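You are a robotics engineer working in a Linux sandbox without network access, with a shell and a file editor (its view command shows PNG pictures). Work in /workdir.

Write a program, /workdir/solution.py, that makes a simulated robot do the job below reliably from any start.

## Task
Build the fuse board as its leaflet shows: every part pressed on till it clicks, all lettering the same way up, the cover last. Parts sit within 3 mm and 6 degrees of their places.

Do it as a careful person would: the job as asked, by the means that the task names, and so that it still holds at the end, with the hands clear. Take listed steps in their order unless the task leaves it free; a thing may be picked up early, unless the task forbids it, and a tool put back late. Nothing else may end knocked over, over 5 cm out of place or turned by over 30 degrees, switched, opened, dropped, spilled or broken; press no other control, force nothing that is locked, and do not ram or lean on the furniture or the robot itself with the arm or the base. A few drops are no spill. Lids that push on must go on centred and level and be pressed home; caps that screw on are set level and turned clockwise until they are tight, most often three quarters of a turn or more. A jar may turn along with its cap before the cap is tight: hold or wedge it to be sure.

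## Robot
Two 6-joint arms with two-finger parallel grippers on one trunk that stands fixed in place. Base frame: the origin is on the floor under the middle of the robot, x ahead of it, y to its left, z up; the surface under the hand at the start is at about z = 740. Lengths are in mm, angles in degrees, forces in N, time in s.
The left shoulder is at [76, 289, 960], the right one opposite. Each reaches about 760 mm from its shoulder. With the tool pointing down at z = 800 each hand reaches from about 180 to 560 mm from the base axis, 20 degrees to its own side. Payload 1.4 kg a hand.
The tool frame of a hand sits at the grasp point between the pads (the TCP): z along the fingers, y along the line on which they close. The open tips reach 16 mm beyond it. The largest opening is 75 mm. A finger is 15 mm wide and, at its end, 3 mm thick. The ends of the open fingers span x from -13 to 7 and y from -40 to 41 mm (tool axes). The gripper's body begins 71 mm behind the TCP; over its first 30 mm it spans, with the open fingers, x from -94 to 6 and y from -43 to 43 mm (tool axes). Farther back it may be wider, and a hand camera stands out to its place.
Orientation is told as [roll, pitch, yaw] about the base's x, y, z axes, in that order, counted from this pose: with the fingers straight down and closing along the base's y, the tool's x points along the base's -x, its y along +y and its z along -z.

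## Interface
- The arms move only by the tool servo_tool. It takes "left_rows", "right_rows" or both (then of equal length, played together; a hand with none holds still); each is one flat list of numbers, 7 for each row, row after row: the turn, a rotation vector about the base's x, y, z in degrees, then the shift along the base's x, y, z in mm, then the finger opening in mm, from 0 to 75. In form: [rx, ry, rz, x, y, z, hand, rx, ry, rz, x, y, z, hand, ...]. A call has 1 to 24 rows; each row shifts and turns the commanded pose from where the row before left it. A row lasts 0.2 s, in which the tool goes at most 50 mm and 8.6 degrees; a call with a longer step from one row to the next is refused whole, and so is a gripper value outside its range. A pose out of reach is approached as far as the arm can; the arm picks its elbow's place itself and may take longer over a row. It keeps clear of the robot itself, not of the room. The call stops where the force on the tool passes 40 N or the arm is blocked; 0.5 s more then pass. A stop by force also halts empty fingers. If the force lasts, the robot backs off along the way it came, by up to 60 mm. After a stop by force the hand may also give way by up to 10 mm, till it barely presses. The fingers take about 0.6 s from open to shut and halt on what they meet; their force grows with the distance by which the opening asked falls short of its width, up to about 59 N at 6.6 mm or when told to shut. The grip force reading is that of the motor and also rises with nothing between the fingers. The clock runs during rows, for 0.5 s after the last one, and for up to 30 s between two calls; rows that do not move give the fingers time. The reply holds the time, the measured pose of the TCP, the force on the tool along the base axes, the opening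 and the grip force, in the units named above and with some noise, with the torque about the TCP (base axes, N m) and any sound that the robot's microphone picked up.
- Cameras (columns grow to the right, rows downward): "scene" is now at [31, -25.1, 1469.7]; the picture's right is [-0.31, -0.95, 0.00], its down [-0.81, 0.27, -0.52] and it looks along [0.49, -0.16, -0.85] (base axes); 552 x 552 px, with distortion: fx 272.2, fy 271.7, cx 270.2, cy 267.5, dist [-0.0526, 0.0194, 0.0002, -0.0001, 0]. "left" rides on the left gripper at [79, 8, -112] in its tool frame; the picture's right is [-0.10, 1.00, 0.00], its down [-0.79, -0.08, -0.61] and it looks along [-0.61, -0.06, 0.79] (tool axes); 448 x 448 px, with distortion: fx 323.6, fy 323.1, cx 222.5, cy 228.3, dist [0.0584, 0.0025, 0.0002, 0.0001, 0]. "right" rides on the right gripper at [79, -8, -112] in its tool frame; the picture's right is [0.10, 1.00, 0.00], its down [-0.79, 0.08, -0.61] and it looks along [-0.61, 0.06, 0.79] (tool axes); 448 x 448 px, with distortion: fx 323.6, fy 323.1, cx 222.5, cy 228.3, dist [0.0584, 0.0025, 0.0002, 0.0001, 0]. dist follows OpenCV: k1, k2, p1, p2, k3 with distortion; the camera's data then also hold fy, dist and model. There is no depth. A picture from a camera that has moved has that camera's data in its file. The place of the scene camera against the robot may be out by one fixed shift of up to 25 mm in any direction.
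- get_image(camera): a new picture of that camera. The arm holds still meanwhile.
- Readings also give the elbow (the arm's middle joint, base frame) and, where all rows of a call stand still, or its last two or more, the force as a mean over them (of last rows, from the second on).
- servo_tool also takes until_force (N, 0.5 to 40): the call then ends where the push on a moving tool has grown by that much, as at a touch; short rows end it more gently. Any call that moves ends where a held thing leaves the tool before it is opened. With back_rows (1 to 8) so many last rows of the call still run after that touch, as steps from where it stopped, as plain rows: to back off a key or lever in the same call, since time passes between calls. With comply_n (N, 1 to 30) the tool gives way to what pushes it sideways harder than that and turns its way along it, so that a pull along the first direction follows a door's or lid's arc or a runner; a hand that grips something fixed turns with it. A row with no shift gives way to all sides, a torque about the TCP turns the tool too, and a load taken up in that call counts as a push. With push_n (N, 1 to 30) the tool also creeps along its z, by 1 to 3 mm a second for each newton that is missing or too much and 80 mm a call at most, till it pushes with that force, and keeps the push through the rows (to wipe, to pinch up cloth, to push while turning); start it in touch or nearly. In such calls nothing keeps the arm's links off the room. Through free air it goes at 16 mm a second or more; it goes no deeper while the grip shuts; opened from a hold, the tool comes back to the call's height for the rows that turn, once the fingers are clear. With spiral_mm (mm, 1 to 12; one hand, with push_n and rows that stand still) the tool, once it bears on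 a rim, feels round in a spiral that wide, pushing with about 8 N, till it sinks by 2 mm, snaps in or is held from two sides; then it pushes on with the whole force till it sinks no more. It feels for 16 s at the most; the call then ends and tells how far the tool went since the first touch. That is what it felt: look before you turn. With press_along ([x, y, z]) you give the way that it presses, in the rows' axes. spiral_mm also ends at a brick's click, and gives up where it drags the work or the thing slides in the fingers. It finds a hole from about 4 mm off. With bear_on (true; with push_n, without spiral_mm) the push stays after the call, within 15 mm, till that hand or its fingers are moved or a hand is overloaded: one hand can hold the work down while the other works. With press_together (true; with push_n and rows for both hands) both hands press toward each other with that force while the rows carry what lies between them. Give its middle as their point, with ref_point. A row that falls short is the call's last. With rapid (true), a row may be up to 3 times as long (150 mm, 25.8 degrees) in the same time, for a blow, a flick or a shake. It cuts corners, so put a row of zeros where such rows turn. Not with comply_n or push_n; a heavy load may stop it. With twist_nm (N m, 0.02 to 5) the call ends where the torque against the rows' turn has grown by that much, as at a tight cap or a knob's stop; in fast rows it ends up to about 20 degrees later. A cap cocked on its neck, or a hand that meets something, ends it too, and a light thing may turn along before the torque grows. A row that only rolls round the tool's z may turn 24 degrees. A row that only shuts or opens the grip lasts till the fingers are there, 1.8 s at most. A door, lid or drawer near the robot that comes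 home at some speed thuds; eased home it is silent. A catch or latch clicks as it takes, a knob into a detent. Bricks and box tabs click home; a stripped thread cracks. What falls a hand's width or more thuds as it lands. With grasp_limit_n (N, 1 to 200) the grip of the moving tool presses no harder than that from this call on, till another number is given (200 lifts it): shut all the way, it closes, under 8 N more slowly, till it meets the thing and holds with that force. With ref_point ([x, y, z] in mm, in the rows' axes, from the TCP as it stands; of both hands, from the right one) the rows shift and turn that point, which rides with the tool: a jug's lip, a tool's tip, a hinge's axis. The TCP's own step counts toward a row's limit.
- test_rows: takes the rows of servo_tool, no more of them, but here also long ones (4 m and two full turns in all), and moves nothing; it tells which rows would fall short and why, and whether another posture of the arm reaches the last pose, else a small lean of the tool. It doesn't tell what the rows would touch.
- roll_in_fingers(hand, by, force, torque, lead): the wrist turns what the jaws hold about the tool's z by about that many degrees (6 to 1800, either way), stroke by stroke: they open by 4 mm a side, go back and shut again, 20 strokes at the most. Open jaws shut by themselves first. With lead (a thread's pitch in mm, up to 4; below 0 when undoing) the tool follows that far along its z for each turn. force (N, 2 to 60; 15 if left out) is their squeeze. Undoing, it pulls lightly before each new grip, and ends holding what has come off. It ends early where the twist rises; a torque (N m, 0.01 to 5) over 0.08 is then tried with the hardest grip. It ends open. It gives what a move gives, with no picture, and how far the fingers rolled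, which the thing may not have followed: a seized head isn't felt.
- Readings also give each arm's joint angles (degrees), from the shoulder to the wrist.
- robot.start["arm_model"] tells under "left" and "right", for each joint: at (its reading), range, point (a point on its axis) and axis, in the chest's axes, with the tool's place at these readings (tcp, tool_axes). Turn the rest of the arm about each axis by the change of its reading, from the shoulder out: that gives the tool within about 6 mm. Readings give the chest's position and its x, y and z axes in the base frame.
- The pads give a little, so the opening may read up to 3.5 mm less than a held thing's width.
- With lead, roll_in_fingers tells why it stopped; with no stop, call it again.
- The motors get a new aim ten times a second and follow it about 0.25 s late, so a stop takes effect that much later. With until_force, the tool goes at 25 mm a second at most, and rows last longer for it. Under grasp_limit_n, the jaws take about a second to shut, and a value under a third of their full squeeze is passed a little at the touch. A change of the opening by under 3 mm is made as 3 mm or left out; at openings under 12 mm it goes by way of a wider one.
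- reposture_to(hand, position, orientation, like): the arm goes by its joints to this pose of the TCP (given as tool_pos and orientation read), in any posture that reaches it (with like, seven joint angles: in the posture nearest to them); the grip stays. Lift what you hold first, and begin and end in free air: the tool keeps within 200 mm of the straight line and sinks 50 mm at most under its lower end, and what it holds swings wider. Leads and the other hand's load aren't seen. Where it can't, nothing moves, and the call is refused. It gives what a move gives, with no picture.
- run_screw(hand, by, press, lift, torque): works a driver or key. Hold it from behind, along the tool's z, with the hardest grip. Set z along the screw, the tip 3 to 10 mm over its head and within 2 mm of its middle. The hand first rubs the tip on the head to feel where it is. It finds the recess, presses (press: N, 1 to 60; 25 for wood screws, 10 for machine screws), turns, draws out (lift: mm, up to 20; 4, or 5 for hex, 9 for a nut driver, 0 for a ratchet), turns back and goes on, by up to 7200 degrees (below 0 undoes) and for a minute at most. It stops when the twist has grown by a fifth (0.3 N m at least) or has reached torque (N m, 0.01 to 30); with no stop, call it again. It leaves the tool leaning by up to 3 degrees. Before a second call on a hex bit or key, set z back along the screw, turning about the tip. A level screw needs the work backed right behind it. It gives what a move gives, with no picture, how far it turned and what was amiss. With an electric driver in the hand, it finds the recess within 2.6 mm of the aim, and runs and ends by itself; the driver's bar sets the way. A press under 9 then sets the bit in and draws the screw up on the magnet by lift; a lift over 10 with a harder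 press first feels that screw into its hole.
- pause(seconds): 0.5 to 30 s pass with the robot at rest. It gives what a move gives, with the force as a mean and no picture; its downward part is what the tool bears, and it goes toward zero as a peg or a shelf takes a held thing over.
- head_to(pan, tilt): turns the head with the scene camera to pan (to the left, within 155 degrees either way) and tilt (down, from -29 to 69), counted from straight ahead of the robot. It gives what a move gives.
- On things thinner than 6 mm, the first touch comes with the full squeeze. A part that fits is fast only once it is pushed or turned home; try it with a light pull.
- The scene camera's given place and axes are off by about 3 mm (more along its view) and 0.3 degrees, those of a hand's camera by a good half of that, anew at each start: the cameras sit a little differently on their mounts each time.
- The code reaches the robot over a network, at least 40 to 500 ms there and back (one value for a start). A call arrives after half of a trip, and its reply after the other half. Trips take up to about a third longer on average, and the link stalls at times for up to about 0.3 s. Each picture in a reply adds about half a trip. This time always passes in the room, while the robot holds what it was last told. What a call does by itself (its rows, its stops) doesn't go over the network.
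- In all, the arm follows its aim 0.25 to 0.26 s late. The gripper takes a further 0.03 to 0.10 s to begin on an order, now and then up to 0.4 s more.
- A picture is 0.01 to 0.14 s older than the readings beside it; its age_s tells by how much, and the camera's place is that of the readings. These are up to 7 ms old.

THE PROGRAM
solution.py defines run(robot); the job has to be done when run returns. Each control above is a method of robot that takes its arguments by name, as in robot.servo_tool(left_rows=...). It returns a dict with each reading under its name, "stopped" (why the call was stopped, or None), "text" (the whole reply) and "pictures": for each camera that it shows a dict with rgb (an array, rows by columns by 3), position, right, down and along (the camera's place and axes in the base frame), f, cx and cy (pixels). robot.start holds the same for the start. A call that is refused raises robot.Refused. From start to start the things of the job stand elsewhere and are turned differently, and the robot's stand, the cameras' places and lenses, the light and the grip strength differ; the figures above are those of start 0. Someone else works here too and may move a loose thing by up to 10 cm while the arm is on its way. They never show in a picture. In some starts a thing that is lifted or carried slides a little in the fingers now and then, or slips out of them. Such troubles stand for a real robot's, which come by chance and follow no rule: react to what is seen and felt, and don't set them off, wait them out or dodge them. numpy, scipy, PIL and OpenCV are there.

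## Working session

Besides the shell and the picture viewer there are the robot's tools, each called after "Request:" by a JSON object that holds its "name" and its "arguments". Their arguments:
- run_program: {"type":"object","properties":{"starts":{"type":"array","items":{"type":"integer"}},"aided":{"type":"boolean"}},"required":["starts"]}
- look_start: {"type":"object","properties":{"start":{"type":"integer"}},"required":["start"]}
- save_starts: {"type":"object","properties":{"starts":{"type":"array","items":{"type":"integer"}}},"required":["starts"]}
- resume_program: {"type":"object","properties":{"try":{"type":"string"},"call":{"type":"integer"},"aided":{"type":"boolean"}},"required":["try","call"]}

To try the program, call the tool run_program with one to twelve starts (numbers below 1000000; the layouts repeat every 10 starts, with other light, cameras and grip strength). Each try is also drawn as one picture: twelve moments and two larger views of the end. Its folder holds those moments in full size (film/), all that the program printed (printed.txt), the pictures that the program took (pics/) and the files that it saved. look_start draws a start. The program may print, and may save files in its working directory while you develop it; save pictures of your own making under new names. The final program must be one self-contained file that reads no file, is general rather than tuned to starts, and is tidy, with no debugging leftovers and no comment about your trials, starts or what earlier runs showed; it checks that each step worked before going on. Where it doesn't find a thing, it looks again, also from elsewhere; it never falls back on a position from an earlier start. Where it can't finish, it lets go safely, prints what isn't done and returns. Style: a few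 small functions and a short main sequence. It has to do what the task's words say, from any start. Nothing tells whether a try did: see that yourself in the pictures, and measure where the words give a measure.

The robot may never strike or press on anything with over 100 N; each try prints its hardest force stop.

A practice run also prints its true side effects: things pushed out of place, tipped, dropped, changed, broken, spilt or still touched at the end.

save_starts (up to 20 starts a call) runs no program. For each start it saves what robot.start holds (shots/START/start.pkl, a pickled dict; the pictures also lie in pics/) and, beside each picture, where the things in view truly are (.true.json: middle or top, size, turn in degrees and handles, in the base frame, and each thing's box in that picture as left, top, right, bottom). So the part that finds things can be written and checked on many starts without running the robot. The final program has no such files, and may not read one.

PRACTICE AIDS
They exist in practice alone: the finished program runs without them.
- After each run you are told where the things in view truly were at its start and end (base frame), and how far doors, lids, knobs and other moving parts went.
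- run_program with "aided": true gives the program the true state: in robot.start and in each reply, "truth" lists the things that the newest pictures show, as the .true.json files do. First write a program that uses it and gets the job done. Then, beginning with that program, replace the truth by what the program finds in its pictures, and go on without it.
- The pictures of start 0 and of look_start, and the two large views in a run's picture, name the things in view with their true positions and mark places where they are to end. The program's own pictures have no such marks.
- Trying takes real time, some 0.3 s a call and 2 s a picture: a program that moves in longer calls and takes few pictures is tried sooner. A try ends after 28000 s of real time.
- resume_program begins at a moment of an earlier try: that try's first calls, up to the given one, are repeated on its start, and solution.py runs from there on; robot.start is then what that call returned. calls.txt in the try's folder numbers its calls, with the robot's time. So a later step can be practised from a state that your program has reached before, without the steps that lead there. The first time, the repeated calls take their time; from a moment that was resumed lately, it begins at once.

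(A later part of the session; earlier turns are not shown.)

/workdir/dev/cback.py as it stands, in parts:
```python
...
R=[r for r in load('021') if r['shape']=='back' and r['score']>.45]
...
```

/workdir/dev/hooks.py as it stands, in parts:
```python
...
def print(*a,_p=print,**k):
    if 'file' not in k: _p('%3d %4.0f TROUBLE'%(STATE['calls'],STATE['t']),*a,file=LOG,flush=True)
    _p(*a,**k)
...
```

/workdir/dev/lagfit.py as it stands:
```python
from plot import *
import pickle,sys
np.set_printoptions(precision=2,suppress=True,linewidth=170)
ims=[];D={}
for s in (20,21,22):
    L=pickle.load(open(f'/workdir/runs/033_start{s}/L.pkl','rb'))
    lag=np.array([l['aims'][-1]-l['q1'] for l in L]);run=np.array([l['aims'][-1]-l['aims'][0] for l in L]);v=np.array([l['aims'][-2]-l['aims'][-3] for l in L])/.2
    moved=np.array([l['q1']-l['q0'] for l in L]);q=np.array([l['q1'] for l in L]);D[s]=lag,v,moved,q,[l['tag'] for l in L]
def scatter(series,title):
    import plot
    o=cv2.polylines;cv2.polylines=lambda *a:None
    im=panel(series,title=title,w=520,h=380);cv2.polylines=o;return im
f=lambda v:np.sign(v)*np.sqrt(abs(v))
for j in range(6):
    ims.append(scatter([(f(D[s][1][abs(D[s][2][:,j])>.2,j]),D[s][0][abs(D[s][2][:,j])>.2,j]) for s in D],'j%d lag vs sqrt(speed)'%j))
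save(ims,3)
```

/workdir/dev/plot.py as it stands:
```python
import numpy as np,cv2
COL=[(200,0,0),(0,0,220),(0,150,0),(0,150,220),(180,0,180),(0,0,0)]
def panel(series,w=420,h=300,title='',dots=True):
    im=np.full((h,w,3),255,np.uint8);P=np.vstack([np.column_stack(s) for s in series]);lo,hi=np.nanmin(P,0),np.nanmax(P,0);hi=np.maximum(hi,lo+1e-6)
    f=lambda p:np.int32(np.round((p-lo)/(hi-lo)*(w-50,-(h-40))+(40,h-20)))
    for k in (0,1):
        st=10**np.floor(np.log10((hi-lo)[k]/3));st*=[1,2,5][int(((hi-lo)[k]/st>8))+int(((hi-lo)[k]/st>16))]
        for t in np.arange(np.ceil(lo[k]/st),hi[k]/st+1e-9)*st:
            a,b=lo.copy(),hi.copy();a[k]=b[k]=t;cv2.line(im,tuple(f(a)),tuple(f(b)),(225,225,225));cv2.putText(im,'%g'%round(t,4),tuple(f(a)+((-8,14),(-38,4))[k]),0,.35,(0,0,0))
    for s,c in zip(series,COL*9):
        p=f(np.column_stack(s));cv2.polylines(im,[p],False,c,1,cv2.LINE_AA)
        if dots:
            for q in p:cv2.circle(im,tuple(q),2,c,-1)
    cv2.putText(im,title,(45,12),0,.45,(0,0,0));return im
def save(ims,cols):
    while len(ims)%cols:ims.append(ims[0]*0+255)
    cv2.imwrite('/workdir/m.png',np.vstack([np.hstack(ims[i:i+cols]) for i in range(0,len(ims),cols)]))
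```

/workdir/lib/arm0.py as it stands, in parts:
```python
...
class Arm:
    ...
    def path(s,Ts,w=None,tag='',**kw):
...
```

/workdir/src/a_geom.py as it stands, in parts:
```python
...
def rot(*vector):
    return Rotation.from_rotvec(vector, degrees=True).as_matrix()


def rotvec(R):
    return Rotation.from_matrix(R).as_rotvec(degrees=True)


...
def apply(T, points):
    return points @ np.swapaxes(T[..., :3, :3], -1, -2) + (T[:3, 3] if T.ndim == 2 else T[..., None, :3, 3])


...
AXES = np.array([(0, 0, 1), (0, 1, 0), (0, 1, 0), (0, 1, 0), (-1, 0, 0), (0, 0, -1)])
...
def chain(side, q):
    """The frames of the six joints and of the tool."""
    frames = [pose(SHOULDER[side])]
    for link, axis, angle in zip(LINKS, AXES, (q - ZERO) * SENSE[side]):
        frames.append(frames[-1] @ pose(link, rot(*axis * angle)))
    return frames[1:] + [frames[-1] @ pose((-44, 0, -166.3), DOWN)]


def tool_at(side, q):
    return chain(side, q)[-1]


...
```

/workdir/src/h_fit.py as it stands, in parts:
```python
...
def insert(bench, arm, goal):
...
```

View /workdir/m.png

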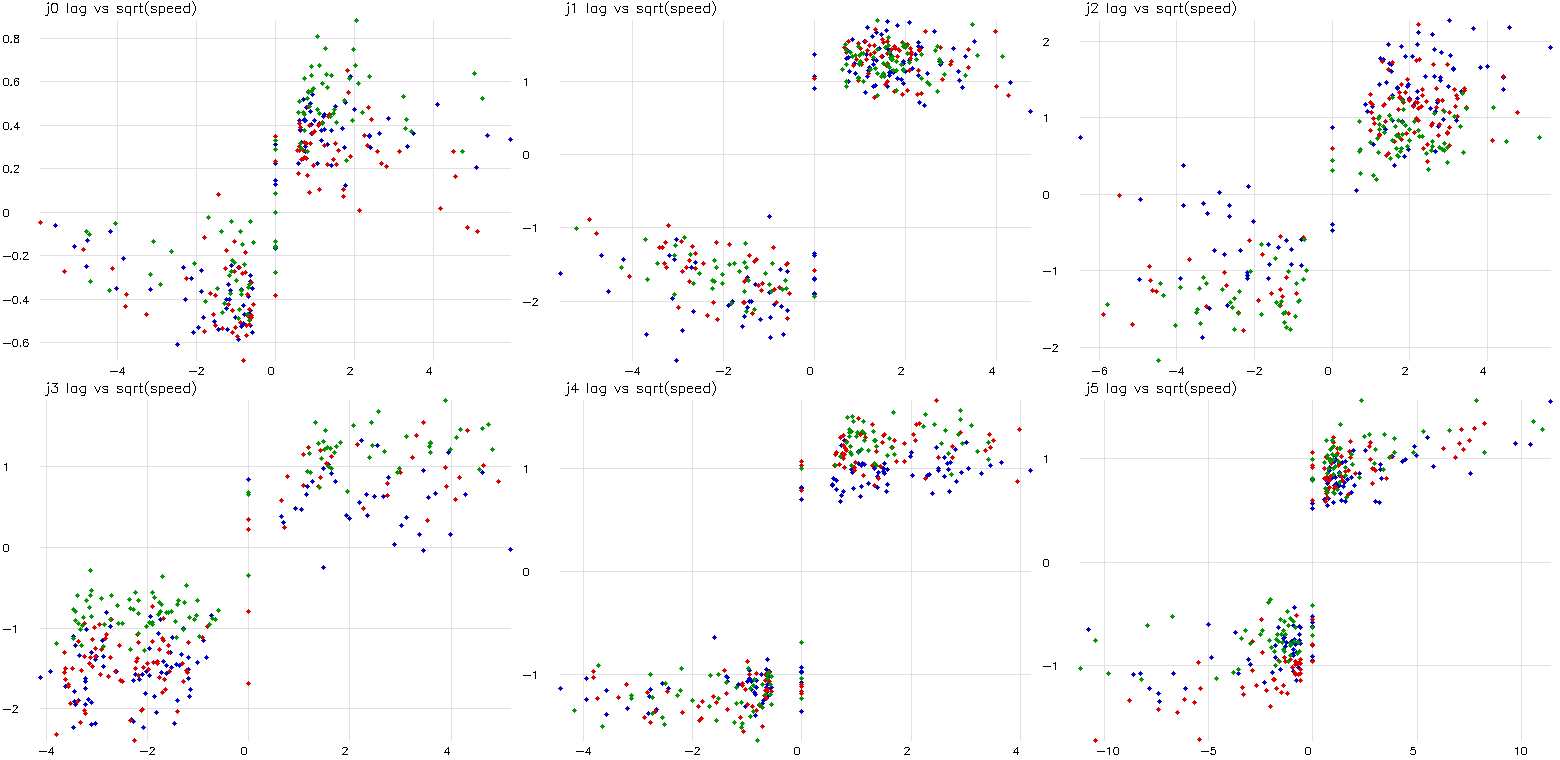

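```bash
cd /workdir/dev; cat >> lagfit.py <<'E'
sys.path.insert(0,'/workdir/src')
from a_geom import *
ims=[]
def grav(q):
    F=np.array(chain('right',q));ax=np.einsum('ijk,ik->ij',F[:6,:3,:3],AXES)
    return np.array([np.cross(ax,p-F[:6,:3,3])[:,2] for p in (F[6,:3,3],apply(F[6],np.array([-30,0,-100.])))])
for j in range(6):
    ser=[]
    for s in D:
        lag,v,moved,q,tag=D[s];ok=(abs(moved[:,j])>.6)&(abs(v[:,j])>.3);sg=np.sign(v[:,j]);g=np.array([grav(x)[:,j] for x in q])/100
        X=np.column_stack([sg*0+1,sg,g[:,1],sg*np.minimum(abs(v[:,j]),20)/10,(q[:,j]-q[:,j].mean())/30,sg*g[:,1]]);out=[]
        for n in (2,3,4,5,6):
            c=np.linalg.lstsq(X[ok,:n],lag[ok,j],rcond=1e-3)[0];r=lag[:,j]-X[:,:n]@c;out.append(r[ok].std())
        rr=r[ok];print(j,s,ok.sum(),np.array(out),c,'autocorr %.2f'%np.corrcoef(rr[1:],rr[:-1])[0,1])
        ser.append((q[ok,j],rr))
    ims.append(scatter(ser,'j%d resid vs q'%j))
save(ims,3)
E
python3 lagfit.py
```

```text
0 20 58 [0.12 0.12 0.1  0.1  0.1 ] [-0.01  0.42 -0.   -0.09  0.    0.  ] autocorr 0.06
0 21 60 [0.17 0.17 0.16 0.14 0.14] [-0.04  0.33 -0.   -0.04 -0.13  0.  ] autocorr 0.26
0 22 56 [0.13 0.13 0.13 0.12 0.12] [ 0.13  0.4   0.   -0.06  0.08  0.  ] autocorr 0.32
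1 20 90 [0.34 0.33 0.32 0.32 0.26] [-0.75  0.25 -0.1  -0.06 -0.45 -0.39] autocorr 0.32
1 21 93 [0.27 0.27 0.26 0.26 0.2 ] [ 0.45  0.25  0.17 -0.13  0.03 -0.35] autocorr 0.20
1 22 99 [0.22 0.22 0.22 0.22 0.18] [-0.02  0.23  0.05 -0.07  0.01 -0.34] autocorr 0.20
2 20 93 [0.5  0.5  0.5  0.48 0.48] [ 0.16  1.04 -0.08  0.09 -0.27  0.01] autocorr 0.45
2 21 95 [0.36 0.35 0.35 0.35 0.34] [ 0.31 -0.75  0.13 -0.01 -0.1  -0.76] autocorr 0.29
2 22 86 [0.28 0.28 0.27 0.27 0.27] [-0.16  1.26  0.05  0.1   0.05  0.11] autocorr 0.19
3 20 95 [0.37 0.36 0.36 0.36 0.35] [-0.46  1.04  0.51  0.07 -0.4  -0.24] autocorr 0.52
3 21 96 [0.34 0.34 0.34 0.34 0.33] [-0.26  1.08  0.13  0.14 -0.12 -0.53] autocorr 0.47
3 22 97 [0.22 0.21 0.21 0.21 0.21] [ 0.2   0.95  0.19  0.1  -0.13 -0.12] autocorr 0.16
4 20 84 [0.14 0.14 0.13 0.13 0.12] [-0.07  0.99 -0.38  0.08  0.16  0.11] autocorr 0.16
4 21 62 [0.16 0.16 0.15 0.15 0.15] [-0.01  1.15 -0.73  0.06  0.23  0.  ] autocorr 0.39
4 22 74 [0.16 0.12 0.12 0.11 0.11] [ 0.04  1.21  0.96  0.04 -0.19 -0.01] autocorr 0.13
5 20 91 [0.2  0.19 0.16 0.16 0.16] [ 0.01  0.78  1.48  0.15 -0.    0.95] autocorr 0.23
5 21 78 [0.23 0.23 0.18 0.17 0.17] [-0.06  0.89 -0.32  0.17  0.04  0.11] autocorr 0.23
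5 22 86 [0.2  0.2  0.17 0.17 0.16] [ 0.12  0.78 -1.73  0.15  0.    0.5 ] autocorr 0.16
```

View /workdir/m.png

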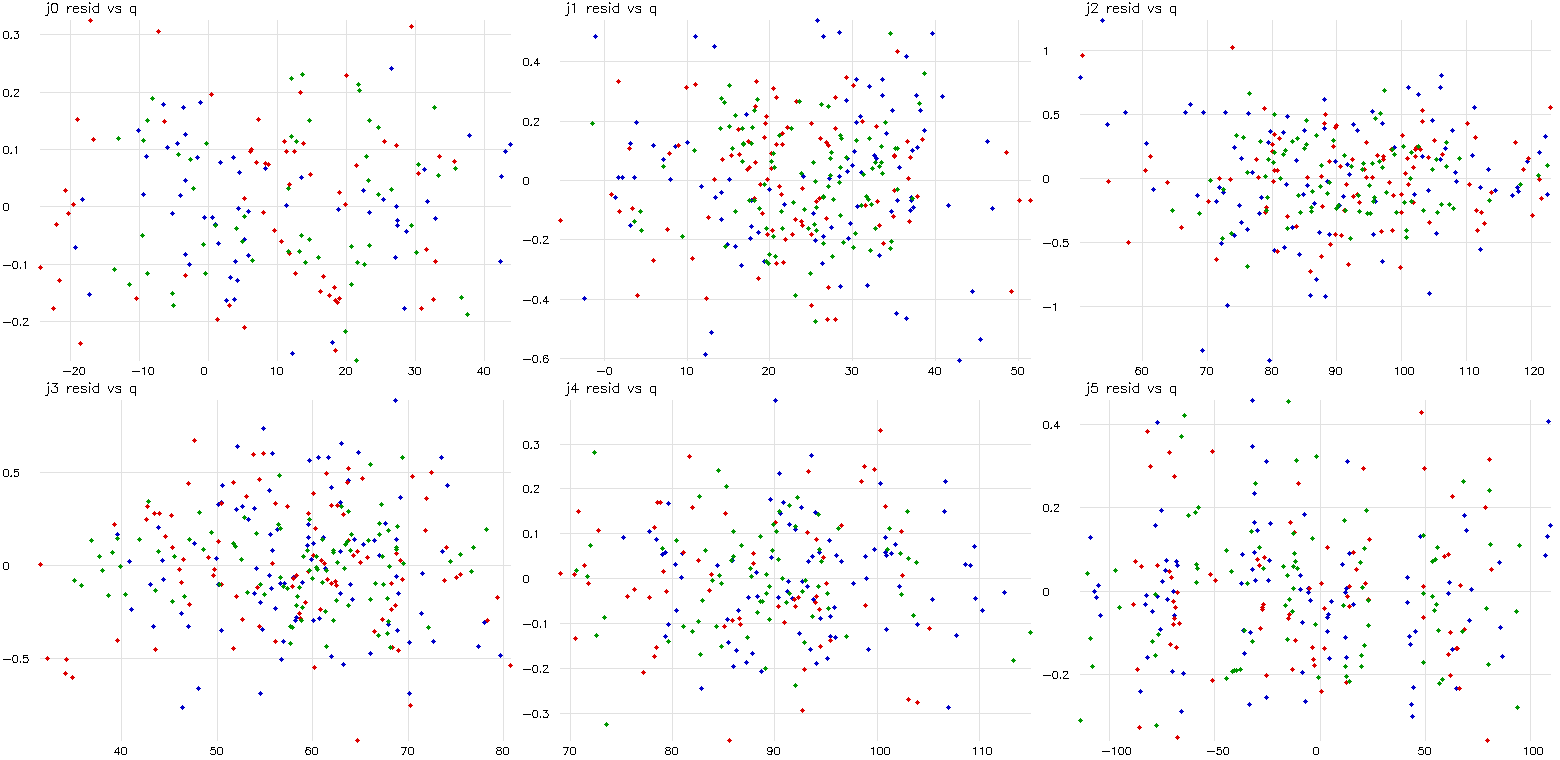

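```bash
cd /workdir/dev; cat > lagfit2.py <<'E'
exec(open('lagfit.py').read().split('ims=[]\ndef grav')[0].replace('save(ims,3)',''))
def grav(q):
    F=np.array(chain('right',q));ax=np.einsum('ijk,ik->ij',F[:6,:3,:3],AXES)
    return np.cross(ax,apply(F[6],np.array([-30,0,-100.]))-F[:6,:3,3])[:,2]
for s in D:
    lag,v,moved,q,tag=D[s];sg=np.sign(v);g=np.array([grav(x) for x in q])/100;R=np.full(q.shape,np.nan)
    for j in range(6):
        ok=(abs(moved[:,j])>.6)&(abs(v[:,j])>.3)
        X=np.column_stack([sg[:,j]*0+1,sg[:,j],sg[:,j]*g[:,j]*(j==1),sg[:,j]*np.minimum(abs(v[:,j]),20)/10])[ok]
        r=lag[ok,j]-X@np.linalg.lstsq(X,lag[ok,j],rcond=1e-3)[0];R[ok,j]=r;best=[]
        for mode in (0,1):
          for P in 360/np.arange(2,400,.5):
            Y=np.column_stack([np.sin(q[ok,j]*2*np.pi/P),np.cos(q[ok,j]*2*np.pi/P)])*(sg[ok,j:j+1] if mode else 1);Y=np.hstack([X,Y]);best.append(((r-Y@np.linalg.lstsq(Y,r,rcond=1e-3)[0]).std(),mode,P))
        print(s,j,'%.2f'%r.std(),np.array(min(best)))
    ok=np.isfinite(R[:,1:4]).all(1);print(np.corrcoef(R[ok,1:4].T))
E
python3 lagfit2.py
```

```text
20 0 0.10 [0.09 0.   2.96]
20 1 0.29 [  0.26   0.   180.  ]
20 2 0.50 [0.46 1.   4.59]
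20 3 0.36 [ 0.34  0.   11.25]
20 4 0.13 [0.12 0.   9.35]
20 5 0.16 [0.15 0.   9.86]
[[ 1.   -0.85  0.74]
 [-0.85  1.   -0.89]
 [ 0.74 -0.89  1.  ]]
21 0 0.16 [ 0.13  0.   14.69]
21 1 0.21 [0.2  0.   1.05]
21 2 0.36 [0.33 0.   1.56]
21 3 0.34 [  0.31   0.   180.  ]
21 4 0.16 [ 0.14  1.   18.  ]
21 5 0.18 [0.17 1.   1.01]
[[ 1.   -0.63  0.37]
 [-0.63  1.   -0.85]
 [ 0.37 -0.85  1.  ]]
22 0 0.13 [0.12 0.   0.91]
22 1 0.18 [ 0.17  0.   24.  ]
22 2 0.27 [0.25 0.   1.79]
22 3 0.21 [0.19 0.   3.35]
22 4 0.15 [ 0.13  0.   40.  ]
22 5 0.17 [ 0.15  1.   15.  ]
[[ 1.   -0.8   0.7 ]
 [-0.8   1.   -0.81]
 [ 0.7  -0.81  1.  ]]
```

```bash
cd /workdir/dev; cat >> lagfit2.py <<'E'
ims=[]
for s in D:
    lag,v,moved,q,tag=D[s];sg=np.sign(v);g=np.array([grav(x) for x in q])/100;R=np.zeros(q.shape)
    for j in range(6):
        ok=(abs(moved[:,j])>.6)&(abs(v[:,j])>.3)
        X=np.column_stack([sg[:,j]*0+1,sg[:,j],sg[:,j]*g[:,j]*(j==1)])
        R[:,j]=(lag[:,j]-X@np.linalg.lstsq(X[ok],lag[ok,j],rcond=1e-3)[0])*(abs(v[:,j])>.3)
    E=[]
    for x,r in zip(q,R):
        A,B=tool_at('right',x),tool_at('right',x+r);Z=rot(0,0,x[0]);E.append(np.r_[(B-A)[:3,3]@Z,rotvec(B[:3,:3]@A[:3,:3].T)@Z])
    E=np.array(E);tag=np.array(tag)
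    for t in ('travel','line12','small','line4','slow'):print(s,t,E[tag==t].mean(0),E[tag==t].std(0))
    n=np.arange(len(E));ims.append(panel([(n,E[:,0]),(n,E[:,2]),(n,E[:,4]*5)],1500,300,'radial, z, 5*pitch'))
save(ims,1)
E
python3 lagfit2.py | tail -15
```

```text
20 travel [-0.18  0.39  0.17 -0.01  0.01  0.01] [1.51 1.   1.99 0.13 0.29 0.28]
20 line12 [ 0.31 -0.06  0.5  -0.02 -0.08 -0.03] [1.06 0.67 0.95 0.13 0.22 0.13]
20 small [ 0.03  0.01  0.59 -0.01  0.02  0.05] [0.75 0.81 1.34 0.14 0.22 0.14]
20 line4 [ 0.18 -0.23 -0.42  0.03  0.03 -0.08] [0.54 0.61 0.99 0.12 0.21 0.17]
20 slow [ 0.16  0.02  0.39 -0.01 -0.01  0.06] [1.09 0.68 1.07 0.11 0.27 0.16]
21 travel [ 0.04 -0.44 -0.1  -0.01  0.04 -0.04] [1.   0.91 1.64 0.15 0.25 0.26]
21 line12 [ 0.74  0.26  0.64 -0.   -0.17  0.05] [0.78 0.88 1.08 0.12 0.21 0.21]
21 small [-0.44  0.14  0.13  0.02  0.11 -0.  ] [1.03 0.91 1.57 0.2  0.25 0.11]
21 line4 [-0.1  -0.1   0.03  0.02  0.02 -0.01] [0.61 0.59 0.94 0.13 0.23 0.17]
21 slow [-0.24 -0.2   0.05 -0.01 -0.02 -0.07] [0.61 0.61 1.27 0.15 0.16 0.16]
22 travel [-0.01  0.06 -0.35  0.01  0.06 -0.02] [0.82 0.93 0.87 0.18 0.17 0.23]
22 line12 [ 0.25  0.14  0.39  0.   -0.07  0.06] [0.63 0.77 0.56 0.14 0.2  0.15]
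22 small [ 0.18  0.31  0.3   0.01 -0.01 -0.  ] [0.86 0.93 0.81 0.13 0.23 0.17]
22 line4 [-0.13 -0.15  0.12 -0.03  0.02 -0.02] [0.71 0.69 0.81 0.15 0.22 0.15]
22 slow [ 0.05 -0.07  0.42  0.07 -0.05  0.  ] [1.37 0.63 1.07 0.14 0.29 0.16]
```

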